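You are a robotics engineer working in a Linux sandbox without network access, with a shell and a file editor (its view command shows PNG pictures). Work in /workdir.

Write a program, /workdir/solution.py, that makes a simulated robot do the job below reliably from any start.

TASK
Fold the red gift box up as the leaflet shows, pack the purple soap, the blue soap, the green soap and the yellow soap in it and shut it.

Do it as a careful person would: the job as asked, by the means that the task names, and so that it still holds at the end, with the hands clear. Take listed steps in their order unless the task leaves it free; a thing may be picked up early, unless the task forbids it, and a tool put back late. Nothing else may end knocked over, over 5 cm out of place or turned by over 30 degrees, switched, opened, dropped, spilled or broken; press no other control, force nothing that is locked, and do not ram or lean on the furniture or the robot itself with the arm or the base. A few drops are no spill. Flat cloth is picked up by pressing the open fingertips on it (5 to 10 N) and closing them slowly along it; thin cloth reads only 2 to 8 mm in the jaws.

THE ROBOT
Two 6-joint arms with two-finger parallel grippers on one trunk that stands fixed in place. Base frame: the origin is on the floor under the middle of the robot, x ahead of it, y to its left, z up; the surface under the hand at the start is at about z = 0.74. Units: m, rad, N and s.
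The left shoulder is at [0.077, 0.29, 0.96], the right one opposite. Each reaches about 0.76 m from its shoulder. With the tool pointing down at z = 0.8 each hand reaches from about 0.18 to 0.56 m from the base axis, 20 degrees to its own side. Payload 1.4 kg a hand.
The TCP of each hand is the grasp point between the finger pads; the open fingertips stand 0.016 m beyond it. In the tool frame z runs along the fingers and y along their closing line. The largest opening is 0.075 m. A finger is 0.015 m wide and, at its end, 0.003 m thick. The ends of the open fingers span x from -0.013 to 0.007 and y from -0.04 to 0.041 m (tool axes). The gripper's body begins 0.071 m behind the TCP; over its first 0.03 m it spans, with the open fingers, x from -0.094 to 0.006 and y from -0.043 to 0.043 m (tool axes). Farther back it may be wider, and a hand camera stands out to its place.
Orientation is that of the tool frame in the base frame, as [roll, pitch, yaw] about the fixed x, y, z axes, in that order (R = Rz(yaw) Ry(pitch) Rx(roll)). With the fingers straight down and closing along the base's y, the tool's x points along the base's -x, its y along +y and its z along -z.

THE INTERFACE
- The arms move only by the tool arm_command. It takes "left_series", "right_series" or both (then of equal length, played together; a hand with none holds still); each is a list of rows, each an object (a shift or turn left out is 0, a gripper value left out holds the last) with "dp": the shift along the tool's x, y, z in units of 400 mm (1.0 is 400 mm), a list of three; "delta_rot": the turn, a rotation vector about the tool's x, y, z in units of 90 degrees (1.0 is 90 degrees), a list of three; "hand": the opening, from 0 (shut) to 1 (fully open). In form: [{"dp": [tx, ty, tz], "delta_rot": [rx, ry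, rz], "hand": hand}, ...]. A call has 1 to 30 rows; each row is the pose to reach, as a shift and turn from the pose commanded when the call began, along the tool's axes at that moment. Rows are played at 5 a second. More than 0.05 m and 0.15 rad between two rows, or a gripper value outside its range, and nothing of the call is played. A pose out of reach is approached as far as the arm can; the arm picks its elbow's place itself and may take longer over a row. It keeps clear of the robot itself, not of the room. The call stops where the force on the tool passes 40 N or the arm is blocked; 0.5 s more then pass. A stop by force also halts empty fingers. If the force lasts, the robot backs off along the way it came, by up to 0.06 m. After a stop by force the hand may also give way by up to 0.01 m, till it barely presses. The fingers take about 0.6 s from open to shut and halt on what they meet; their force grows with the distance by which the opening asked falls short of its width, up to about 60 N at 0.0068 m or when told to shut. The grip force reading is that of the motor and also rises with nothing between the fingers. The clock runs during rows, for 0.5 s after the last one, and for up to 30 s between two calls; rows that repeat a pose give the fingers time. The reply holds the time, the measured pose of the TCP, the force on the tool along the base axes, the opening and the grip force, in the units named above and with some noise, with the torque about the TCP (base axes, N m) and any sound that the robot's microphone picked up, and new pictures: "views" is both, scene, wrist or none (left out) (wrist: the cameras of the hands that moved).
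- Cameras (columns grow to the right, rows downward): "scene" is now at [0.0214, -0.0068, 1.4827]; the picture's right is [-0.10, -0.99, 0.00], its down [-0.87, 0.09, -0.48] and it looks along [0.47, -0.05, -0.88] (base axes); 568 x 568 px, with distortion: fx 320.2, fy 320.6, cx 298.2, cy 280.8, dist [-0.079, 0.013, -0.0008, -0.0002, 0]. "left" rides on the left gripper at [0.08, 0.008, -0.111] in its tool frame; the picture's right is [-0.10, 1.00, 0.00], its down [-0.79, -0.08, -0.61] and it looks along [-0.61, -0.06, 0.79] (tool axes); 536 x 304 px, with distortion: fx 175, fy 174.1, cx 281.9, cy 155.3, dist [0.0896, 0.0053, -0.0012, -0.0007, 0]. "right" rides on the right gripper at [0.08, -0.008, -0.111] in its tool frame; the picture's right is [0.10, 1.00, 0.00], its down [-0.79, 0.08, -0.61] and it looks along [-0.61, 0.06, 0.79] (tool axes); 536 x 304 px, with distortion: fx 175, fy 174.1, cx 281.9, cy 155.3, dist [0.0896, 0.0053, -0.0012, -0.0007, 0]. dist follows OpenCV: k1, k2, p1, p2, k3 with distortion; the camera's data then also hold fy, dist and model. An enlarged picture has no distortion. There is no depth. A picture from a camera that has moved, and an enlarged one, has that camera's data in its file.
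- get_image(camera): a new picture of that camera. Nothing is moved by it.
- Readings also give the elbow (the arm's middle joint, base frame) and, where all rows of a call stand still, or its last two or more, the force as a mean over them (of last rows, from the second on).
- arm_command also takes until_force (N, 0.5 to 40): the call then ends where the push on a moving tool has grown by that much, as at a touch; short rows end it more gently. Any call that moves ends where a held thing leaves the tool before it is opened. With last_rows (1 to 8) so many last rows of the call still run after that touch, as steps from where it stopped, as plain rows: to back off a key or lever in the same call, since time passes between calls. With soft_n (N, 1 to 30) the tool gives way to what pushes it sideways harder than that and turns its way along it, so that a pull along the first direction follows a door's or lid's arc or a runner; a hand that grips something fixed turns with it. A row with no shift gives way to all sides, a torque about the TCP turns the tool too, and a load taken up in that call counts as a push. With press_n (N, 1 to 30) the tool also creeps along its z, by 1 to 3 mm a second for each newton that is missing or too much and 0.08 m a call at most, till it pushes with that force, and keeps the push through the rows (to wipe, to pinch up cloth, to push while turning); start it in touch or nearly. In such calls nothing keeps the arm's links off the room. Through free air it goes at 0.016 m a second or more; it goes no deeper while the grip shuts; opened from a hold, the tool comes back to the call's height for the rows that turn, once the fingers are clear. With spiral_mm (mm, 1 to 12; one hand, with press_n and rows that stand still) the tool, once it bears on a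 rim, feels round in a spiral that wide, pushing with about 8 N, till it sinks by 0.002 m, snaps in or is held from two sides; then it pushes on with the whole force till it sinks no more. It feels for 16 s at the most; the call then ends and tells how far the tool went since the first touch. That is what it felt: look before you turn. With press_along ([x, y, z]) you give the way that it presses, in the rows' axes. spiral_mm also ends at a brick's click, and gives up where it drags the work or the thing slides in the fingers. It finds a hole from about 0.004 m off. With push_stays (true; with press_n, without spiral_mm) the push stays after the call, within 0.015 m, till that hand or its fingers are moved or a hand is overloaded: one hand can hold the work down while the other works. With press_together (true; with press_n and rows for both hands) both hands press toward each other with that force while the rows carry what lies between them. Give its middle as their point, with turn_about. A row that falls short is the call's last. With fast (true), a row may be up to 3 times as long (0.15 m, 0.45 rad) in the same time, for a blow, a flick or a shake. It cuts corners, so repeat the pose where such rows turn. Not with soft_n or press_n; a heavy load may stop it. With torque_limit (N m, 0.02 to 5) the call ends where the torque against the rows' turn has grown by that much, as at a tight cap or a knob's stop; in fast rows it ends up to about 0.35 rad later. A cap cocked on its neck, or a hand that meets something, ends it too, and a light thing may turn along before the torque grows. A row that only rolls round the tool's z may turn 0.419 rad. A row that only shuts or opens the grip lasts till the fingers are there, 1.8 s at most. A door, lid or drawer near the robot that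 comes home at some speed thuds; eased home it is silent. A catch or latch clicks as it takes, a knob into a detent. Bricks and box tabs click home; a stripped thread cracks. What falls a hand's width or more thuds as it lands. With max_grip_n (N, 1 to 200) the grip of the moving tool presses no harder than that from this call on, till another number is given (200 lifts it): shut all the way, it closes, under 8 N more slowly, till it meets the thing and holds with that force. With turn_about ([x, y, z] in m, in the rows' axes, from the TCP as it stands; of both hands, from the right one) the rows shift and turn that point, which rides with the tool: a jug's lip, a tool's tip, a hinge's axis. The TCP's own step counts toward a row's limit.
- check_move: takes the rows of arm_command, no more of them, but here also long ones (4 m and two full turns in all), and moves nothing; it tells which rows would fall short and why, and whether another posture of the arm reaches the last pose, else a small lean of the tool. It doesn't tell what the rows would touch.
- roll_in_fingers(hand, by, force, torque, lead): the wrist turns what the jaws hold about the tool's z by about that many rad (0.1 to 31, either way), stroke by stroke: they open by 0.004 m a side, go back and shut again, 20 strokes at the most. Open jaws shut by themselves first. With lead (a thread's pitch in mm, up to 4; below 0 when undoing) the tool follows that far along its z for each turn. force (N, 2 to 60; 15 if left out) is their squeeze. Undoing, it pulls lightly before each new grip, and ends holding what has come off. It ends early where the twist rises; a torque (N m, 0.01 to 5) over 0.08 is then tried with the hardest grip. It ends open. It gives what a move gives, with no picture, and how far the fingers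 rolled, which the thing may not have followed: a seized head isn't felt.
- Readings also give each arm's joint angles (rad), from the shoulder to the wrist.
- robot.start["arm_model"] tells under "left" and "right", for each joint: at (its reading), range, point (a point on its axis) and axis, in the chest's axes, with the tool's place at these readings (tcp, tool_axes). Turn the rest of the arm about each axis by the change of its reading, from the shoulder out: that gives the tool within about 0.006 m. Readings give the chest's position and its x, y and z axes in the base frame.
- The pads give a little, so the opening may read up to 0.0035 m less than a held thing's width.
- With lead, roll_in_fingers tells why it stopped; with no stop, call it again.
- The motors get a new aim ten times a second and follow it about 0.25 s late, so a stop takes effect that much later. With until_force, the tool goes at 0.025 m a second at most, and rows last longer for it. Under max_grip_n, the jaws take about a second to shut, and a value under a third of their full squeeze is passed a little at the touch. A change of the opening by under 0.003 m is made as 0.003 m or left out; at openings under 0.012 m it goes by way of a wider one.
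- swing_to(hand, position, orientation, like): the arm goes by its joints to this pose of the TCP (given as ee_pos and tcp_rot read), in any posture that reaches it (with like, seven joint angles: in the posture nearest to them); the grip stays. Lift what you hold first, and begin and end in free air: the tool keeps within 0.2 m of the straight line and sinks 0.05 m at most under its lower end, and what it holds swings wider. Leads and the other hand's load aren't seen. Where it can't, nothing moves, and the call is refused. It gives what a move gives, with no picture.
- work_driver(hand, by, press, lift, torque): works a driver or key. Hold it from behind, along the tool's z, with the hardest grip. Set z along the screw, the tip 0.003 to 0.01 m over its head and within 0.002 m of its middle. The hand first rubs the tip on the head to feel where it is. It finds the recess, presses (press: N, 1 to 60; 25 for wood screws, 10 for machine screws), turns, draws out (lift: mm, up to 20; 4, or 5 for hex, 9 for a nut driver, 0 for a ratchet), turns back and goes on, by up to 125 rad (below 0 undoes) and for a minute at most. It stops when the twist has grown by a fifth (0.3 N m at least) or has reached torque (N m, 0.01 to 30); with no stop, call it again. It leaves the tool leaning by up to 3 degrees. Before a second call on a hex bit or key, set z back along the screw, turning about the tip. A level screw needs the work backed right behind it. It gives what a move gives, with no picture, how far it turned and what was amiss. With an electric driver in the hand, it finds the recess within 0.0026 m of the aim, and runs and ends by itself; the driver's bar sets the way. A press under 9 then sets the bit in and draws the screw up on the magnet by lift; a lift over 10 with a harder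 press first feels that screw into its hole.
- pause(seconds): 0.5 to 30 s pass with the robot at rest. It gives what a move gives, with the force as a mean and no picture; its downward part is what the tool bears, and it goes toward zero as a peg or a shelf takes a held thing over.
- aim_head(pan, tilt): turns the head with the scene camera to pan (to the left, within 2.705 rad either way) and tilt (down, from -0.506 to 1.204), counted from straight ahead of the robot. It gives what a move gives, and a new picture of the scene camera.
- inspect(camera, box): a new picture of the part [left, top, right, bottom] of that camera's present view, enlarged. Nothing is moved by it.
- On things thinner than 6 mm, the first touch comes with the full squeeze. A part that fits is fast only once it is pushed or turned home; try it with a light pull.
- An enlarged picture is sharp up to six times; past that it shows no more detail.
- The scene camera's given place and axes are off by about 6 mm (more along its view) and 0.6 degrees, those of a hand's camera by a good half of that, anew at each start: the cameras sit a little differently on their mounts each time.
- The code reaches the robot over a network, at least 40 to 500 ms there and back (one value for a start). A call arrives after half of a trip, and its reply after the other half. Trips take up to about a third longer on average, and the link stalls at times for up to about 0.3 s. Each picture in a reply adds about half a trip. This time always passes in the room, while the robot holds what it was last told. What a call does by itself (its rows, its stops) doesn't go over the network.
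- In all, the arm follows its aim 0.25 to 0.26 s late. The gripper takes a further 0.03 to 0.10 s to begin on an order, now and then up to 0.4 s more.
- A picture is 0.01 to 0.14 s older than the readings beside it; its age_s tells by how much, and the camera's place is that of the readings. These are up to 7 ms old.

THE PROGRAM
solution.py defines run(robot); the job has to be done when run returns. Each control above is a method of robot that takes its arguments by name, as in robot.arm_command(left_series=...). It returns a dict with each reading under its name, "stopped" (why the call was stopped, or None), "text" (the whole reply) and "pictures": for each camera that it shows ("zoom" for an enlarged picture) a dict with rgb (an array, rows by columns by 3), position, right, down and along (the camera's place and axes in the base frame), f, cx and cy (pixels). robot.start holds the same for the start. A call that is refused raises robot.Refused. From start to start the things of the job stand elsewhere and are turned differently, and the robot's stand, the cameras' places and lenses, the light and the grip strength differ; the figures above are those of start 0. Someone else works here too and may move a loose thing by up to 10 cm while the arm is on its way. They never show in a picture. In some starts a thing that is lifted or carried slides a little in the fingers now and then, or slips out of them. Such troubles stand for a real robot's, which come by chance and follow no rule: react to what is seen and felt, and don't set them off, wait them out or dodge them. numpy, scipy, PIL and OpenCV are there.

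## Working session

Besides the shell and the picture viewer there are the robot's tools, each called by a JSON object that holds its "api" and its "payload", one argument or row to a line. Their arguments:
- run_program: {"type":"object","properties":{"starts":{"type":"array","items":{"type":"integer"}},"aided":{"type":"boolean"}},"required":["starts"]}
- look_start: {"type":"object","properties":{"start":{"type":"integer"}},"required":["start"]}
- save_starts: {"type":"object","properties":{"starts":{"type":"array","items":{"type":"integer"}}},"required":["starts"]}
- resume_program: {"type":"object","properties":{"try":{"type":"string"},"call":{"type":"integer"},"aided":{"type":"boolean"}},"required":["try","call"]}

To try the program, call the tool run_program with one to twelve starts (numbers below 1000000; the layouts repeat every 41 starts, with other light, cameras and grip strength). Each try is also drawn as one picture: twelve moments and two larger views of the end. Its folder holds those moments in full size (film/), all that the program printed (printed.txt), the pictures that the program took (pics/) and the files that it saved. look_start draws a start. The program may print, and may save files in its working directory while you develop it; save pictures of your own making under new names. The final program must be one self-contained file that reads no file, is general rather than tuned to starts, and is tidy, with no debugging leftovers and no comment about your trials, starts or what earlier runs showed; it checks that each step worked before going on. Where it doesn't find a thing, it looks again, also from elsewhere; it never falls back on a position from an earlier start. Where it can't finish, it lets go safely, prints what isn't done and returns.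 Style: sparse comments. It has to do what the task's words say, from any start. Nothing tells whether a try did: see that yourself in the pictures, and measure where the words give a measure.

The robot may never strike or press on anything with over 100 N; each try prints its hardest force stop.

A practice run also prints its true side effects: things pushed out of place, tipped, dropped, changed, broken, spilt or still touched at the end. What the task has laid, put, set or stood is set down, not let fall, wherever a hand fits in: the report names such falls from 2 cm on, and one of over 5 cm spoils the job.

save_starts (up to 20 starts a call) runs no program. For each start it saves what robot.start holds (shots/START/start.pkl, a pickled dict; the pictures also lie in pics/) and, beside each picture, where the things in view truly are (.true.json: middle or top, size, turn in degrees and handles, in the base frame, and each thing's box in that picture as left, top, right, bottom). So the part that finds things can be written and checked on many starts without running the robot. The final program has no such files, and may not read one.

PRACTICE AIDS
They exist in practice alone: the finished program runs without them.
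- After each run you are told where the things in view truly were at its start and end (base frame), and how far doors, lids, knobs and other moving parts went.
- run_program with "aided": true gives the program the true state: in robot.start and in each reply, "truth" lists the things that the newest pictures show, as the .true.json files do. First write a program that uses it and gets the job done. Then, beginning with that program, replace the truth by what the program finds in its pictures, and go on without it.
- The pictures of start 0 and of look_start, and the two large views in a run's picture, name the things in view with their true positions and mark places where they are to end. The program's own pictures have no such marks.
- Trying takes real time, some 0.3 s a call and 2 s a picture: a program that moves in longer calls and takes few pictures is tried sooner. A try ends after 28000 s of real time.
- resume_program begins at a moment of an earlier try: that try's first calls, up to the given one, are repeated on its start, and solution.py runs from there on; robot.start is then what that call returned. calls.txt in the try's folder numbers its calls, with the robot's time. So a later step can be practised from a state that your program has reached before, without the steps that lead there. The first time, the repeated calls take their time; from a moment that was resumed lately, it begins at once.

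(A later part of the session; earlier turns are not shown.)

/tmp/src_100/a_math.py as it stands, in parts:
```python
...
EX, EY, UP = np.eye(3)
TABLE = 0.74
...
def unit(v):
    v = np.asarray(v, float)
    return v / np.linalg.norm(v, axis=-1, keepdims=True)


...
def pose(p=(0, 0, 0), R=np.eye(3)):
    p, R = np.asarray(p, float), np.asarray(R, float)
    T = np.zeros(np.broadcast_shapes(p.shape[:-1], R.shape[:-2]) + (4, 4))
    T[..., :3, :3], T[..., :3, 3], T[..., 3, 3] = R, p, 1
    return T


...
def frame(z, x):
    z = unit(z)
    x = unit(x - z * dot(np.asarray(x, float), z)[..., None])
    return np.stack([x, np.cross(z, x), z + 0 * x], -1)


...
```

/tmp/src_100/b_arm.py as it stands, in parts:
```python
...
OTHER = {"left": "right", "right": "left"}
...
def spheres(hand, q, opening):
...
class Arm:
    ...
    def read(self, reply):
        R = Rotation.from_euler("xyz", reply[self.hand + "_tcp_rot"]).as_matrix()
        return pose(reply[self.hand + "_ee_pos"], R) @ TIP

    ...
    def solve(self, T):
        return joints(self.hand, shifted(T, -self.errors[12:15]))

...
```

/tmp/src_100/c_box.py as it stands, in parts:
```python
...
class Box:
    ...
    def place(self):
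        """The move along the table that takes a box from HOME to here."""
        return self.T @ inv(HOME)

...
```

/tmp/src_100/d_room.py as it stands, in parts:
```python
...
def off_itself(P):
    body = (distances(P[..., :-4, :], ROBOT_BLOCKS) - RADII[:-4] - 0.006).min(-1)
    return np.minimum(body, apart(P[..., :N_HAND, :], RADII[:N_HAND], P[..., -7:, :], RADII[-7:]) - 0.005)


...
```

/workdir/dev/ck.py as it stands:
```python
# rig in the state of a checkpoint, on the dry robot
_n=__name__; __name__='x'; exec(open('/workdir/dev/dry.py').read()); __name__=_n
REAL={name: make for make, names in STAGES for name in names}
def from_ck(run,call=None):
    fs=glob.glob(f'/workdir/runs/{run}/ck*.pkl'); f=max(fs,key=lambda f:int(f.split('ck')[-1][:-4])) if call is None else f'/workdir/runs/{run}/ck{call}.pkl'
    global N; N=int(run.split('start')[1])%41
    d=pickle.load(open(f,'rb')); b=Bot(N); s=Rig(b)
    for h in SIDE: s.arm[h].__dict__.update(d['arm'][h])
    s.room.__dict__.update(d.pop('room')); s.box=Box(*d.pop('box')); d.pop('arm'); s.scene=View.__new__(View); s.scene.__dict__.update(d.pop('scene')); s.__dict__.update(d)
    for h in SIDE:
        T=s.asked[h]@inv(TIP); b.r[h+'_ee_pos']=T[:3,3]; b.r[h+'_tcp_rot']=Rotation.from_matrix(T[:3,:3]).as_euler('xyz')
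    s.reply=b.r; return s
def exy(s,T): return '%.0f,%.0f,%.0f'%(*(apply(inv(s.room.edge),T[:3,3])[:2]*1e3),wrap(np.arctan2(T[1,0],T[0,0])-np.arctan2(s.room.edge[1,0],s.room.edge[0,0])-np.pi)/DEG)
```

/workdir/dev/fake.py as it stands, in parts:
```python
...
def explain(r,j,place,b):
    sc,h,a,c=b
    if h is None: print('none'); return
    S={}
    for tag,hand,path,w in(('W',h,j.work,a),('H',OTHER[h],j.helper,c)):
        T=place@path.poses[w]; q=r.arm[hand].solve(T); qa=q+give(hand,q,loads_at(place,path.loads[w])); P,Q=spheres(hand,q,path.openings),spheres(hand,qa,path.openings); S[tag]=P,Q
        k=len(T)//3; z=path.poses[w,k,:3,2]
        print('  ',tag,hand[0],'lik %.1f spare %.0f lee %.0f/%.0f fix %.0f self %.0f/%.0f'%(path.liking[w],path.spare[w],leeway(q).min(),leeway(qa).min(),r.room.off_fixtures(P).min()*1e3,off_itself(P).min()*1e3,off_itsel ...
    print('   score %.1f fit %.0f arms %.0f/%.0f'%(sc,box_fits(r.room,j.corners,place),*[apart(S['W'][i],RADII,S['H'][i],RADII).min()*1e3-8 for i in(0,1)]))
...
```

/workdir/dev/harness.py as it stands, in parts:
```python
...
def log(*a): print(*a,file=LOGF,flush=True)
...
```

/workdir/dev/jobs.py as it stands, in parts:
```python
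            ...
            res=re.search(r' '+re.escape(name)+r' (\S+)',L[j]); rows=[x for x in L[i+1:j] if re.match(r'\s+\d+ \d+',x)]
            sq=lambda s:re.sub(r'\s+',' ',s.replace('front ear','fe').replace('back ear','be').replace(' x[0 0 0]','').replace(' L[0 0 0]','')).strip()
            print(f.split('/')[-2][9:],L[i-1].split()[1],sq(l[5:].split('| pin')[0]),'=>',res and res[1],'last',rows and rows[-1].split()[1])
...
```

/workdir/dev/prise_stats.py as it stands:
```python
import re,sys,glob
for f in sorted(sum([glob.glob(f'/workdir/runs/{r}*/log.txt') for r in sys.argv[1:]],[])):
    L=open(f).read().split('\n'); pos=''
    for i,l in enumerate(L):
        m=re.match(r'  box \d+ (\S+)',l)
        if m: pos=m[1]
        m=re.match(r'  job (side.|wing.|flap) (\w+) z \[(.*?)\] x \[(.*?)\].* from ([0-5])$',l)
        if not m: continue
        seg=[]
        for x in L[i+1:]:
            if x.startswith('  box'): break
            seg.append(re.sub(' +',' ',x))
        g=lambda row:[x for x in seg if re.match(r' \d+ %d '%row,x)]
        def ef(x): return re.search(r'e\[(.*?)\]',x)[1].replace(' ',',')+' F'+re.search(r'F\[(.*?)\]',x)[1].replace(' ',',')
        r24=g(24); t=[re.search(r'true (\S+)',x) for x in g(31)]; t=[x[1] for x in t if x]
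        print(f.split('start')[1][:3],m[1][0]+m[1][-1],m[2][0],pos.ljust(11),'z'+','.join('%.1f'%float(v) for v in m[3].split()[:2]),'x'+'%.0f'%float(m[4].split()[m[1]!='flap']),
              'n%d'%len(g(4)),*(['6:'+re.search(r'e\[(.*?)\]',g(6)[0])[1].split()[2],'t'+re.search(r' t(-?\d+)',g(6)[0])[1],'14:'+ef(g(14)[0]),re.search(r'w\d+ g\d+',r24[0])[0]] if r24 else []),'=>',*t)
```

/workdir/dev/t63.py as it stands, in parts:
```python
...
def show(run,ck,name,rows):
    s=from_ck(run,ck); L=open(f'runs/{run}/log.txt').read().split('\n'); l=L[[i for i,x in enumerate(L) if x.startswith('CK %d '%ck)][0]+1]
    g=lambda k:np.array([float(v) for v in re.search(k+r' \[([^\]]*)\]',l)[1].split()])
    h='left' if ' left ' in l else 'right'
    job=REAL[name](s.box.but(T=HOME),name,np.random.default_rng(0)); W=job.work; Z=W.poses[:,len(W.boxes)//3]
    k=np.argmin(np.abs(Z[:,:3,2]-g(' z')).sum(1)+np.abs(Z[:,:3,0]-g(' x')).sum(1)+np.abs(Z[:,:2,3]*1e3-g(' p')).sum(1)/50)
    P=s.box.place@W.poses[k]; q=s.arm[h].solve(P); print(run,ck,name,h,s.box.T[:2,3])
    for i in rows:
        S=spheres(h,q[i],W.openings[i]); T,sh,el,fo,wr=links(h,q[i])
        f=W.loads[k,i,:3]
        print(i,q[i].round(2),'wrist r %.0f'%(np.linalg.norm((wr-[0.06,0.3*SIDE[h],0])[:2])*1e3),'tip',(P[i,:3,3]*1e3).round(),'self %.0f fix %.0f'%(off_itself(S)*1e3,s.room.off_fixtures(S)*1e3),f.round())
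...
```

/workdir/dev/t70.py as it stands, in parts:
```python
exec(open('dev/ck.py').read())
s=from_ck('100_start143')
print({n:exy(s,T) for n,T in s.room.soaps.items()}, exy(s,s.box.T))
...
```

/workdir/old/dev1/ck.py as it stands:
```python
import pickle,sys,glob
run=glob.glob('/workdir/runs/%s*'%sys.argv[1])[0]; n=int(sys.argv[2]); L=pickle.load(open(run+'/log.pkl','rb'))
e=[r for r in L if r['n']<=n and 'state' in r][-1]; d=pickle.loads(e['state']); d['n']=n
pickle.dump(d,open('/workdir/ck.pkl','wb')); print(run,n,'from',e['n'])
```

```bash
cd /workdir && python dev/prise_stats.py 093 094 099 100 | grep " w[+-] " | grep "6:" | sed 's/  */ /g'
```

```text
107 w+ l 120,488,11 z-0.0,0.5 x1 n1 6:-1 t-4 14:0,-3,0 F13,-1,26 w58 g14 => 3
107 w- r 123,488,11 z0.0,-0.2 x1 n2 6:1 t-1 14:3,2,-1 F-6,-2,25 w56 g15 => 25
116 w+ l 223,366,-22 z-0.0,-0.3 x-1 n1 6:1 t-0 14:-2,0,1 F3,2,21 w51 g14 => 0
116 w+ l 252,409,-32 z-0.0,-0.3 x1 n1 6:1 t-2 14:-1,2,0 F3,0,26 w52 g16 => 1
116 w+ l 252,408,-33 z-0.0,-0.6 x1 n1 6:3 t-4 14:-3,1,0 F11,1,28 w58 g15 => 27
116 w- r 252,408,-32 z0.0,0.2 x1 n2 6:1 t-0 14:2,-1,0 F-9,1,25 w58 g15 => 27
84/ w+ l 122,416,11 z-0.0,0.2 x1 n1 6:-1 t-0 14:1,-4,-1 F6,-1,24 w54 g14 => 24
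84/ w- r 122,415,11 z0.1,0.0 x1 n1 6:-4 t-2 14:3,0,-1 F-8,1,25 w58 g15 => 27
87/ w+ l 265,304,-45 z-0.0,-0.3 x1 n1 6:2 t-3 14:-3,3,1 F6,3,27 w48 g13 => 24
87/ w- r 265,302,-45 z0.0,0.3 x1 n1 6:1 t-4 14:0,-1,1 F-9,2,25 w58 g15 => 27
90/ w+ l 95,345,23 z-0.0,0.5 x-1 n1 6:3 t-1 14:-2,-3,0 F4,0,25 w56 g15 => 26
90/ w- r 96,348,12 z0.0,0.2 x1 n1 6:3 t-5 14:-3,-1,-1 F-12,-2,29 w52 g15 => 26
94/ w+ r 99,-27,33 z-0.0,-0.5 x-1 n2 6:-3 t5 14:5,3,1 F13,0,25 w58 g15 => 28
94/ w- r 96,-27,12 z0.0,-0.5 x-1 n2 6:-3 t2 14:1,3,-1 F-12,6,27 w57 g15 => 27
127 w+ l 146,409,10 z-0.0,0.2 x1 n1 6:0 t-3 14:-2,-3,1 F4,0,25 w48 g13 => 23
127 w- r 144,409,11 z0.1,0.0 x1 n1 6:3 t-0 14:4,-1,0 F-10,-4,27 w59 g15 => 29
129 w+ r 94,174,23 z-0.1,0.0 x-1 n1 6:0 t-1 14:4,0,0 F7,-1,24 w58 g16 => 26
129 w- l 145,267,-22 z0.0,0.3 x1 n1 6:-3 t-3 14:4,-1,-3 F-4,-1,24 w52 g16 => 3
133 w+ l 222,400,-11 z-0.0,0.3 x1 n1 6:-4 t-1 14:0,-4,0 F10,-2,23 w54 g15 => 24
133 w- r 223,400,-11 z0.1,0.0 x1 n1 6:2 t-3 14:3,0,-1 F-9,-1,27 w57 g15 => 26
134 w+ l 97,410,12 z-0.0,0.2 x1 n2 6:-1 t-0 14:2,-4,-1 F3,-1,24 w52 g15 => 0
134 w+ l 97,410,12 z-0.0,0.3 x-1 n1 6:1 t-1 14:1,-4,0 F3,1,24 w54 g15 => 25
134 w- r 99,411,12 z0.1,0.0 x1 n1 6:1 t-4 14:3,-1,-1 F-8,0,26 w58 g15 => 28
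136 w+ l 123,387,11 z-0.0,0.5 x1 n1 6:0 t-1 14:2,-5,0 F11,-2,25 w59 g14 => 28
136 w- r 126,385,11 z0.1,0.0 x1 n2 6:3 t-3 14:1,-1,0 F-9,0,27 w58 g15 => 28
138 w+ l 177,369,-1 z-0.0,0.3 x1 n1 6:-1 t-3 14:2,-4,-1 F4,-4,26 w58 g17 => 27
138 w- r 179,369,-1 z0.0,-0.2 x1 n1 6:1 t-3 14:-2,1,-1 F-12,-2,26 w53 g16 => 26
140 w+ l 246,107,-45 z-0.1,0.0 x1 n1 6:-1 t-2 14:2,0,1 F1,-1,27 w55 g15 => 25
140 w- r 247,106,-45 z0.0,-0.2 x1 n1 6:3 t0 14:2,3,-1 F-10,0,27 w56 g15 => 26
141 w+ l 270,387,-22 z-0.0,-0.5 x-1 n1 6:3 t-2 14:-5,4,1 F3,3,24 w56 g14 => 24
141 w- r 273,387,-22 z0.0,-0.2 x1 n1 6:2 t-5 14:-1,2,-1 F-9,0,26 w55 g16 => 25
142 w+ l 171,73,-11 z-0.0,0.3 x-1 n1 6:6 t-6 14:1,-2,-1 F9,-1,28 w58 g16 => 27
142 w- r 172,72,-10 z0.0,-0.2 x1 n2 6:-1 t-1 14:1,0,-4 F-9,-1,24 w58 g14 => 27
143 w+ l 152,400,0 z-0.0,0.2 x1 n1 6:0 t-1 14:3,-3,0 F6,-2,27 w58 g15 => 27
143 w- r 154,400,-0 z0.1,0.0 x1 n1 6:-2 t-1 14:2,0,-1 F-8,-4,24 w58 g15 => 26
144 w+ l 246,16,-45 z-0.0,0.2 x1 n1 6:2 t-4 14:0,-3,0 F9,-1,25 w56 g16 => 26
144 w- r 246,16,-45 z0.0,0.2 x1 n1 6:2 t-4 14:1,-1,0 F-7,0,22 w55 g15 => 25
146 w+ l 171,447,0 z-0.0,0.5 x1 n1 6:-3 t1 14:1,-1,0 F5,-4,23 w55 g14 => 3
146 w- r 120,403,11 z0.0,0.2 x1 n1 6:1 t-2 14:2,-1,-1 F-8,0,26 w58 g15 => 27
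147 w+ l 180,360,-1 z-0.0,0.5 x1 n1 6:-3 t-3 14:3,-2,0 F4,-3,25 w59 g14 => 27
147 w- r 183,358,-1 z0.1,0.0 x1 n1 6:3 t-1 14:3,0,0 F-6,0,26 w58 g15 => 27
149 w+ l 173,21,-1 z-0.0,0.5 x-1 n4 6:8 t-11 14:-4,0,-3 F5,-2,26 w48 g6 => 0
149 w+ l 173,20,-0 z-0.0,0.5 x-1 n4 6:8 t-15 14:-3,2,-4 F4,-1,26 w48 g10 => 0
149 w+ l 173,20,-0 z-0.0,0.3 x-1 n3 6:6 t-5 14:-5,0,0 F5,0,25 w47 g6 => 0
150 w+ l 170,407,0 z-0.0,0.5 x1 n1 6:-3 t-0 14:-2,-2,1 F5,-2,24 w56 g15 => 2
150 w- r 174,406,0 z0.1,0.0 x1 n1 6:0 t-2 14:2,1,-1 F-8,-2,29 w58 g14 => 25
153 w+ l 170,363,-10 z-0.0,0.5 x1 n1 6:-6 t-2 14:8,-1,6 F19,-8,30 w58 g16 => 0
153 w+ l 170,363,-10 z-0.0,0.3 x1 n1 6:-2 t-2 14:0,-2,1 F4,-4,28 w54 g14 => 1
153 w+ l 171,363,-10 z-0.0,0.3 x1 n1 6:-2 t-2 14:0,-3,0 F7,-2,27 w53 g15 => 37
153 w- r 100,409,22 z0.1,0.0 x1 n1 6:2 t-4 14:2,-1,0 F-9,-2,27 w58 g14 => 26
154 w+ l 95,385,11 z-0.0,0.2 x1 n3 6:2 t-4 14:0,-4,0 F4,-1,24 w47 g6 => 0
154 w+ l 97,385,11 z-0.0,0.3 x-1 n4 6:6 t-9 14:-2,0,-1 F4,0,28 w48 g2 => 0
154 w+ l 97,385,11 z-0.0,0.2 x1 n3 6:2 t-5 14:0,-4,-1 F7,-2,22 w47 g7 => 0
154 w+ l 97,385,11 z-0.0,0.5 x1 n2 6:1 t-5 14:0,-3,-2 F5,-2,23 w53 g15 => 24
154 w- r 110,383,14 z0.0,0.2 x1 n2 6:1 t-1 14:1,-1,-1 F-7,-1,24 w58 g15 => 28
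155 w+ l 243,305,-35 z-0.0,-0.5 x-1 n1 6:0 t-0 14:-5,5,0 F6,1,24 w56 g14 => 25
155 w- r 248,303,-35 z0.0,0.2 x1 n1 6:1 t-2 14:1,-3,0 F-4,1,22 w54 g15 => 26
```

```bash
cd /workdir && export OMP_NUM_THREADS=1 OPENBLAS_NUM_THREADS=1 && cat > dev/t72.py <<'E'
exec(open('dev/ck.py').read())
import re
for run in ['100_start149','100_start154','100_start153','100_start143','100_start147']:
    L=open(f'runs/{run}/log.txt').read().split('\n')
    for i,l in enumerate(L):
        m=re.match(r'  job (wing.) (\w+) z \[(.*?)\] x \[(.*?)\] p \[(.*?)\] \| pin \[(.*?)\] \[(.*?)\] from ([0-5])$',l)
        if not m: continue
        ck=int(L[i-1].split()[1]); s=from_ck(run,ck); v=[np.array(x.split(),float) for x in m.groups()[2:7]]
        T=s.box.place@pose(np.r_[v[2]*1e-3,TABLE],frame(unit(v[0]),v[1])); h=m[2]; q=s.arm[h].solve(T); P=spheres(h,q,0.058)
        Tp=s.box.place@pose(np.r_[v[3]*1e-3,TABLE],frame(unit(v[4]),EX)); qp=s.arm[OTHER[h]].solve(Tp)
        print(run[-3:],m[1],h[0],T[:2,3].round(2),q.round(2),'self %.0f'%(off_itself(P)*1e3),'| pin',Tp[:2,3].round(2),qp[:5].round(2),re.sub(' +',' ',re.sub(r'L\[.*?\] x\[.*?\]','',L[i+1]))[:90])
E
python dev/t72.py
```

```text
149 wing+ l [ 0.28 -0.23] [ 1.15  1.    1.32  0.33  1.4  -0.38] self 39 | pin [ 0.42 -0.21] [0.07 0.98 1.4  0.92 1.15]  282 4 0 w58 g0 e[-6 6 5] F[4 -5 2] t-2 | e[-4 10 -4] F[-2 0 3] t0
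149 wing+ l [ 0.28 -0.23] [ 1.15  1.    1.31  0.34  1.4  -0.37] self 40 | pin [ 0.42 -0.25] [-0.13  1.02  1.43  0.92  0.88]  309 4 0 w58 g0 e[-4 4 1] F[1 -7 6] t-10 | e[-7 10 -5] F[-2 1 5] t-1
149 wing+ l [ 0.28 -0.23] [ 1.15  1.    1.3   0.34  1.4  -0.37] self 40 | pin [ 0.37 -0.25] [0.   1.14 1.23 1.28 1.18]  322 4 0 w58 g0 e[-9 3 1] F[2 -4 3] t-8 | e[-7 7 -4] F[4 0 7] t-4
149 wing+ l [ 0.28 -0.23] [ 1.15  1.01  1.3   0.34  1.4  -0.37] self 41 | pin [ 0.41 -0.24] [-0.08  1.07  1.34  1.06  0.95]  335 4 0 w58 g0 e[-6 6 1] F[-1 1 6] t-10 | e[-6 6 -4] F[2 0 6] t-5
149 wing+ l [ 0.28 -0.18] [ 1.14  0.98  1.29  0.53  1.47 -0.41] self 41 | pin [ 0.42 -0.2 ] [0.03 0.87 1.64 0.67 1.02]  348 4 0 w58 g0 e[-4 8 0] F[2 -5 4] t-9 | e[-3 7 -3] F[3 1 8] t-4
149 wing+ l [ 0.28 -0.23] [ 1.15  1.01  1.3   0.34  1.4  -0.37] self 41 | pin [ 0.4  -0.23] [-0.02  0.9   1.59  0.8   1.05]  361 4 0 w58 g0 e[-4 6 1] F[3 -8 3] t-9 | e[-3 7 -3] F[2 -1 6] t-3
149 wing+ l [ 0.28 -0.18] [ 1.14  0.98  1.29  0.53  1.47 -0.41] self 41 | pin [ 0.42 -0.2 ] [-0.    0.81  1.78  0.47  0.93]  388 4 0 w58 g0 e[-6 6 0] F[2 -3 1] t-4 | e[0 8 -6] F[2 3 5] t-3
149 wing+ r [ 0.28 -0.18] [0.25 0.32 2.57 0.17 1.41 1.83] self 57 | pin [ 0.41 -0.18] [0.8  1.23 0.89 0.66 1.29]  414 4 0 w58 g0 e[-5 3 1] F[1 -1 2] t-0 | e[-4 9 3] F[-2 1 10] t-9
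149 wing+ r [ 0.28 -0.21] [ 0.34  0.27  2.55  0.16  1.26 -1.19] self 58 | pin [ 0.38 -0.19] [0.75 1.31 0.85 0.64 0.95]  box 432 178,14,-0 moved [-1. 6.] 0.4 err [-0. 1.] -0.5 [0.02] front 90 rim 84 inner 93 si
154 wing+ l [ 0.28 -0.05] [0.83 0.73 1.83 0.5  1.41 1.84] self 62 | pin [ 0.37 -0.14] [0.19 0.67 2.03 0.3  1.16]  346 4 0 w58 g0 e[-9 4 0] F[3 0 1] t-5 | e[-3 2 0] F[1 1 9] t-0
154 wing+ l [ 0.28 -0.05] [ 0.95  0.72  1.78  0.48  1.26 -1.18] self 39 | pin [ 0.4  -0.12] [0.15 0.94 1.64 0.6  0.9 ]  371 4 1 w58 g1 e[-9 3 2] F[3 0 2] t-5 | e[-4 2 -2] F[4 2 9] t-1
154 wing+ l [ 0.28 -0.05] [0.83 0.73 1.82 0.51 1.41 1.83] self 63 | pin [ 0.39 -0.12] [0.22 0.95 1.52 0.8  1.13]  398 4 0 w58 g0 e[-9 4 1] F[1 1 1] t-6 | e[-4 0 -1] F[2 2 9] t-2
154 wing+ l [ 0.27 -0.07] [0.75 0.8  1.88 0.32 1.07 1.79] self 71 | pin [ 0.35 -0.13] [0.26 0.64 2.04 0.35 1.26]  423 4 0 w58 g0 e[-10 3 0] F[3 0 3] t-6 | e[-4 2 0] F[2 2 7] t0
154 wing- r [ 0.44 -0.18] [ 0.34  0.92  1.41  0.84  1.53 -0.66] self 153 | pin [ 0.33 -0.11] [1.13 1.01 1.28 0.62 2.06]  459 4 0 w58 g0 e[-4 -1 2] F[-1 -2 0] t-0 | e[-10 5 3] F[3 1 10] t-9
154 wing- r [ 0.43 -0.2 ] [ 0.3   0.87  1.51  0.8   1.53 -0.7 ] self 157 | pin [ 0.31 -0.14] [1.09 1.01 1.22 0.63 1.77]  472 4 0 w58 g0 e[-3 1 1] F[-1 0 2] t-2 | e[-10 5 4] F[0 3 13] t-9
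154 wing- r [ 0.44 -0.18] [ 0.33  0.93  1.38  0.86  1.53 -0.68] self 152 | pin [ 0.33 -0.13] [1.02 0.91 1.46 0.35 1.73]  484 4 0 w58 g0 e[-3 1 1] F[-2 -2 0] t-2 | e[-10 6 4] F[1 3 14] t-9
154 wing- r [ 0.45 -0.18] [ 0.29  0.81  1.6   0.62  1.43 -0.72] self 167 | pin [ 0.34 -0.12] [0.91 0.86 1.57 0.26 1.47]  496 4 0 w58 g0 e[-4 0 1] F[1 0 1] t-1 | e[-9 5 3] F[6 -1 17] t-10
154 wing- r [ 0.45 -0.19] [ 0.32  0.95  1.35  0.87  1.53 -0.7 ] self 151 | pin [ 0.35 -0.12] [1.05 1.01 1.26 0.56 1.92]  509 4 0 w58 g0 e[-3 -1 2] F[-1 0 0] t-1 | e[-10 6 3] F[0 3 13] t-10
154 wing- r [ 0.45 -0.19] [ 0.27  0.83  1.57  0.64  1.42 -0.75] self 165 | pin [ 0.32 -0.14] [1.07 0.97 1.31 0.55 1.79]  521 4 0 w58 g0 e[-3 -1 2] F[0 0 1] t-1 | e[-10 5 4] F[5 1 15] t-10
154 wing- r [ 0.44 -0.21] [ 0.33  1.04  1.22  1.04  1.65 -0.69] self 131 | pin [ 0.33 -0.14] [1.1  1.13 1.   0.8  1.93]  533 4 0 w58 g0 e[-4 0 -1] F[0 0 0] t-3 | e[-9 6 4] F[1 1 15] t-10
153 wing+ l [0.2  0.02] [0.66 0.74 2.01 0.52 1.06 1.24] self 35 | pin [ 0.25 -0.09] [0.39 0.61 2.3  0.3  1.06]  460 4 0 w58 g0 e[1 -1 -1] F[0 0 1] t-3 | e[-5 -1 -1] F[-1 3 13] t-1
153 wing+ l [0.22 0.03] [0.67 0.66 2.04 0.5  1.23 1.27] self 31 | pin [ 0.28 -0.08] [0.39 0.64 2.18 0.35 1.1 ]  485 4 0 w58 g0 e[1 1 0] F[2 1 1] t-2 | e[-6 0 0] F[-1 -1 8] t-1
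153 wing+ l [0.22 0.03] [0.67 0.67 2.04 0.5  1.23 1.27] self 31 | pin [ 0.29 -0.09] [0.25 0.89 1.92 0.68 0.88]  522 4 4 w58 g0 e[1 1 0] F[2 0 1] t-1 | e[-5 -3 -1] F[1 0 10] t-1
153 wing- r [ 0.43 -0.1 ] [ 0.53  0.99  1.27  0.91  1.53 -0.64] self 148 | pin [ 0.32 -0.08] [1.08 0.9  1.49 0.5  2.07]  563 4 0 w58 g0 e[-4 1 1] F[0 0 1] t-3 | e[4 1 -1] F[1 2 9] t0
143 wing+ l [ 0.31 -0.04] [0.72 0.85 1.6  0.67 1.4  1.52] self 98 | pin [ 0.38 -0.14] [0.2  0.67 2.04 0.21 1.19]  307 4 0 w58 g0 e[0 -1 0] F[3 0 2] t-1 | e[0 3 -2] F[-1 0 7] t-2
143 wing- r [ 0.44 -0.19] [ 0.3   0.96  1.33  0.88  1.53 -0.48] self 146 | pin [ 0.34 -0.12] [1.08 1.   1.33 0.45 2.  ]  342 4 0 w58 g0 e[-1 0 0] F[-3 -4 0] t-0 | e[0 0 2] F[0 2 10] t-1
147 wing+ l [ 0.29 -0.12] [0.85 0.98 1.5  0.61 1.05 1.61] self 67 | pin [ 0.37 -0.23] [0.02 0.58 2.12 0.41 1.39]  438 4 0 w58 g0 e[0 -1 -1] F[3 1 1] t-3 | e[-1 -2 2] F[-1 -1 15] t-2
147 wing- r [ 0.44 -0.25] [ 0.17  0.83  1.6   0.74  1.53 -0.57] self 160 | pin [ 0.36 -0.15] [1.14 1.06 1.16 0.56 1.93]  474 4 0 w58 g0 e[-2 -1 0] F[-1 0 1] t-1 | e[2 0 1] F[-2 3 7] t1
```

```bash
cd /workdir && grep -n "CK\|^## " runs/100_start151/log.txt | tail -22 | cut -c1-160; awk '/job front/{c++} c>=2' runs/100_start151/log.txt | sed 's/ x\[0 0 0\]//; s/ L\[0 0 0\]//; s/  */ /g' | cut -c1-170 | head -90
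```

```text
36:## pkL(254)
38:CK 93 carry t=521 clock=186
42:## pkL(5)
44:CK 104 carry t=551 clock=208
49:## pkL(7)
51:CK 114 before side+ t=577 clock=232
80:## VIS[be+-31/-14]
81:CK 153 before side- t=655 clock=286
108:## VIS[be+-30/-13]
109:CK 188 before front ear+ t=738 clock=342
119:## VIS[side+83/74 be+-30/-13]
120:CK 203 tow_box t=779 clock=368
123:## VIS[be+-30/-13]
124:CK 209 before front ear- t=803 clock=384
134:## VIS[be+-30/-13]
135:CK 224 tow_box t=870 clock=415
138:## VIS[be+-30/-13]
139:CK 229 before front t=893 clock=444
162:## VIS[be+-30/-13]
163:CK 259 before front t=960 clock=492
211:## FAILED the box is not to be seen as it should stand
244:CK 342 end t=1195 clock=628
 job front ear- right z [ 0.3 -0.04 -0.95] x [0.9 0.4 0.3] p [ -88. -124.] | pin [ 13. -18.] [-0.47 0.2 -0.86] from -32
 213 4 -32 w0 g43 e[1 0 0] F[2 1 1] t-1 | e[0 0 3] F[6 -1 17] t-2
 214 7 -7 w0 g42 e[5 0 0] L[2 0 0] F[0 1 1] t-1 | e[-1 1 3] F[4 -1 22] t-0
 215 13 69 w0 g42 e[1 6 -2] L[1 2 0] F[-2 -6 0] t-1 | e[0 1 3] F[1 0 19] t1
 216 15 94 w0 g42 e[-2 0 -2] L[0 2 0] x[0 -1 0] F[-2 -5 0] t-1 | e[-1 1 3] F[2 -2 17] t2
 217 17 120 w0 g42 e[-2 -2 -2] L[-1 2 0] x[0 -1 0] F[-2 -5 -1] t-1 | e[0 1 3] F[3 0 18] t2
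 219 19 deepest 145 true 152 d [-1. 0.] w0 g42 e[-3 0 -3] L[-2 1 0] x[1 -1 0] F[-1 -4 -1] t-1 | e[-1 1 3] F[2 1 15] t2
 220 27 69 w0 g42 e[0 1 -3] F[-1 1 -1] t-1 | e[0 1 2] F[-2 2 -3] t2
 box 223 120,104,11 moved [-0. 0.] 0.1 err [-1. 1.] -0.0 [0.11] side+ 81/74 fe+ 75/78 be+ -30/-13 side- 81/81 fe- 78/78 be- -33/-32
## VIS[be+-30/-13]
CK 224 tow_box t=870 clock=415
 tow_box 120,104,11 -> 145,239,11
 box 229 146,236,11 moved [-1. 4.] 0.0 err [-0. -0.] -0.2 [0.03] side+ 74 fe+ 78/78 be+ -30/-13 side- 81/81 fe- 77 be- -33/-32
## VIS[be+-30/-13]
CK 229 before front t=893 clock=444
 job front left z [-0.34 0.04 -0.94] x [ 0.9 0. -0.3] p [ 0. -152.] | pin [-17. 63.] [ 0.47 -0.24 -0.85] from 0,0,0
 233 4 0,0,0 w68 g0 e[0 0 1] F[1 0 2] t-0 | e[-3 0 -1] F[-4 -2 8] t0
 234 6 table 0,0,0 w68 g0 e[2 0 2] L[0 0 -4] F[-2 -1 9] t-2 | e[-3 0 -1] F[-3 -1 9] t0
 235 8 table 0,0,0 w68 g0 e[1 0 0] L[0 0 -13] F[-1 0 18] t-2 | e[-2 0 0] F[1 0 17] t0
 236 9 0,0,0 w68 g2 e[1 -4 0] L[0 4 -5] F[1 -5 6] t-2 | e[-1 0 0] F[-2 0 20] t0
 237 13 press 0,0,0 w68 g3 e[1 0 0] L[0 9 -11] F[0 -6 15] t-2 | e[-1 1 0] F[-3 1 20] t0
 238 14 press 0,0,0 w68 g3 e[4 1 -2] L[0 9 -20] F[2 -6 27] t-1 | e[-1 1 0] F[-3 2 20] t0
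 239 24 press 0,0,0 w64 g15 e[3 -1 -2] L[0 9 -20] F[1 -9 24] t-1 | e[-1 1 0] F[-3 2 21] t0
 240 28 press 0,7,5 w64 g15 e[1 -1 -1] L[0 9 -16] F[1 -10 20] t-1 | e[-1 1 0] F[-2 2 19] t0
 241 32 press 0,18,14 w57 g8 e[1 -4 1] L[0 9 -15] F[0 -10 16] t-1 | e[-1 2 0] F[-2 2 20] t0
 243 37 0,32,25 true -0,14,34 d [1. 0.] w48 g6 e[3 -9 0] L[0 9 -15] F[0 -14 11] t-1 | e[-1 2 0] F[-3 3 20] t0
 244 43 0,7,4 w50 g0 e[0 -1 1] F[0 0 1] t-1 | e[-1 1 0] F[-3 -2 20] t0
 245 45 table 0,7,4 w50 g0 e[4 0 -1] L[0 0 -5] F[-2 -1 10] t-2 | e[-1 1 0] F[-3 -3 20] t0
 247 55 held 12,17,12 true 7,9,26 d [0. 1.] w46 g2 e[3 1 -5] L[0 6 -1] F[0 -6 -1] t-2 | e[-1 2 0] F[-3 -1 20] t0
 248 56 18,23,14 w40 g1 e[3 2 -1] L[0 4 -1] x[1 -1 4] F[1 -3 -2] t-2 | e[-1 2 0] F[0 -1 19] t0
 249 57 27,29,13 w35 g1 e[4 2 1] L[0 3 0] x[1 -1 5] F[1 -2 -1] t-2 | e[-2 2 0] F[-1 -1 21] t0
 250 58 42,32,12 w30 g2 e[1 0 1] L[0 4 -1] x[0 -1 4] F[0 -3 1] t-2 | e[-1 2 0] F[-4 -2 21] t0
 251 59 57,33,11 w30 g2 e[1 0 0] L[0 3 -2] x[0 -1 2] F[4 -3 0] t-2 | e[-1 2 0] F[-2 -3 21] t0
 252 60 72,33,10 w30 g1 e[-1 0 1] L[0 3 -2] x[0 -1 2] F[4 -3 1] t-2 | e[-1 2 0] F[-1 -2 21] t0
 254 61 deepest 84,32,10 true 88,8,23 d [0. 1.] w30 g1 e[-1 0 1] L[0 2 -3] x[-1 -1 1] F[8 -2 2] t-2 | e[-1 2 0] F[-4 -2 19] t0
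 255 69 42,32,12 w30 g0 e[1 1 -3] F[-1 -1 -1] t-2 | e[1 0 0] F[0 0 -2] t0
 box 258 146,234,11 moved [1. 1.] 0.0 err [ 0. -0.] -0.2 [0.03] front 40 rim 5 inner 11 side+ 74 fe+ 79/78 be+ -30/-13 side- 81/81 fe- 77 be- -33/-32
## VIS[be+-30/-13]
CK 259 before front t=960 clock=492
 job front left z [-0.34 0. -0.94] x [ 0.9 0. -0.3] p [ 0. -83.] | pin [37. 33.] [ 0.36 -0.52 -0.78] from 40,5,11
 263 4 40,5,11 w60 g0 e[1 0 1] F[0 0 1] t-2 | e[0 3 -1] F[-1 3 10] t-1
 264 7 86,5,30 w60 g0 e[0 -1 -3] L[0 2 -1] F[-5 -2 -1] t-3 | e[0 2 0] F[-2 0 21] t-1
 266 11 held 88,10,94 true 93,24,63,103,107 d [ 0. -0.] w60 g0 e[-2 -1 9] L[0 0 -4] F[2 -2 18] t-3 | e[0 1 0] F[-2 1 20] t-1
 268 11 held 88,10,94 true 93,24,66,103,106 d [ 0. -0.] w60 g0 e[-2 -1 6] L[0 0 -4] x[-2 0 -8] F[6 -4 26] t-3 | e[0 2 -1] F[-7 2 20] t-1
 269 13 88,11,108 w55 g0 e[0 1 9] L[0 -2 -4] x[-2 0 -8] F[6 -2 31] t-3 | e[0 2 -1] F[-7 3 21] t-1
 270 13 88,11,108 w55 g0 e[0 1 8] L[0 -2 -4] x[-2 0 -8] F[6 -3 28] t-3 | e[1 2 -1] F[-6 2 21] t-1
 271 15 88,12,120 w48 g0 e[2 3 13] L[0 -3 -3] x[-2 0 -8] F[9 -2 35] t-3 | e[0 2 -1] F[-4 2 21] t-1
 272 15 88,12,120 w48 g0 e[2 3 11] L[0 -3 -3] x[-2 0 -8] F[7 -1 35] t-3 | e[1 3 -1] F[-5 1 19] t-0
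 273 15 88,12,120 w48 g0 e[2 3 10] L[0 -3 -3] x[-2 0 -8] F[7 -1 32] t-3 | e[1 3 -1] F[-6 0 19] t-0
 274 15 88,12,120 w48 g0 e[1 2 10] L[0 -3 -3] x[-2 0 -8] F[7 -1 31] t-3 | e[1 3 -1] F[-7 0 19] t-0
 275 17 89,15,128 w42 g1 e[-2 1 -3] L[0 -3 -2] x[-2 0 -8] F[2 3 7] t-3 | e[1 3 -1] F[-5 1 20] t-0
 276 19 90,22,130 w36 g2 e[-2 1 0] L[0 -4 -2] x[-1 0 -4] F[1 4 5] t-3 | e[1 2 0] F[-3 0 21] t-0
 277 21 90,32,130 w28 g2 e[-2 2 0] L[0 -4 -1] x[-1 -1 -3] F[2 5 6] t-3 | e[1 1 0] F[-2 0 21] t-0
 ! 278 stopped in row 8 (left hand): the held thing left the tool; the commanded pose is now the measured one
 280 32 latch 90,90,90 true 90,53,121,90,90 d [ 0. -1.] w12 g4 e[-2 0 0] L[0 0 -3] F[1 0 7] t-3 | e[2 2 -6] F[0 0 -3] t-0
 press right [-81. -84. 52.] z [ 0.36 -0.52 -0.78] x [ 0.77 0.64 -0.07]
 ! 282 stopped in row 1 (left hand): the held thing left the tool; the commanded pose is now the measured one
 283 2 w0 g42 e[0 0 -2] F[2 1 1] t-4
 ! 284 stopped in row 2 (left hand): the held thing left the tool; the commanded pose is now the measured one
 285 4 press w0 g42 e[2 -2 2] L[0 0 -11] F[-3 -1 18] t-2
 286 8 press w0 g42 e[5 0 -4] L[0 0 -27] F[-2 -3 32] t-2
 290 12 w0 g42 e[0 3 -8] F[-2 -3 0] t-1
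 true 90,66,110
 press right [-81. -88. 52.] z [ 0.36 -0.52 -0.78] x [ 0.77 0.64 -0.07]
 293 2 w0 g42 e[-2 0 1] F[1 1 0] t-1
 294 4 press w0 g42 e[-1 1 2] L[0 0 -12] F[-2 1 18] t-2
 295 8 press w0 g42 e[2 2 -2] L[0 0 -30] F[-2 0 35] t-1
 299 12 w0 g43 e[2 0 -2] F[-2 -2 0] t-1
 true 90,66,110
 press right [-81. -80. 52.] z [ 0.36 -0.52 -0.78] x [ 0.77 0.64 -0.07]
 302 2 w0 g42 e[0 -1 2] F[2 3 1] t0
 303 4 press w0 g42 e[-2 5 -6] L[0 0 -12] F[1 0 14] t-2
 304 8 press w0 g42 e[0 7 -10] L[0 0 -30] F[-1 -2 33] t-2
 ! 306 stopped in row 6 (left hand): the held thing left the tool; the commanded pose is now the measured one
 ! 308 stopped in row 7 (left hand): the held thing left the tool; the commanded pose is now the measured one
 310 12 w0 g42 e[2 -22 76] F[-3 -3 0] t-2
 true 90,61,116
 press right [-81. -92. 52.] z [ 0.36 -0.52 -0.78] x [ 0.77 0.64 -0.07]
 313 2 w0 g42 e[9 -29 76] F[0 -1 2] t-12
 true 90,61,116
 press right [-81. -84. 52.] z [ 0.36 -0.52 -0.78] x [ 0.77 0.64 -0.07]
 317 2 w0 g42 e[9 -30 74] F[0 0 1] t-12
 true 90,61,116
 press right [-81. -76. 52.] z [ 0.36 -0.52 -0.78] x [ 0.77 0.64 -0.07]
 321 2 w0 g42 e[10 -30 71] F[0 -1 1] t-12
 true 90,61,116
## FAILED the box is not to be seen as it should stand
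Traceback (most recent call last):
 File "solution.py", line 2780, in run
 try: MAIN(s); brief('DONE')
```

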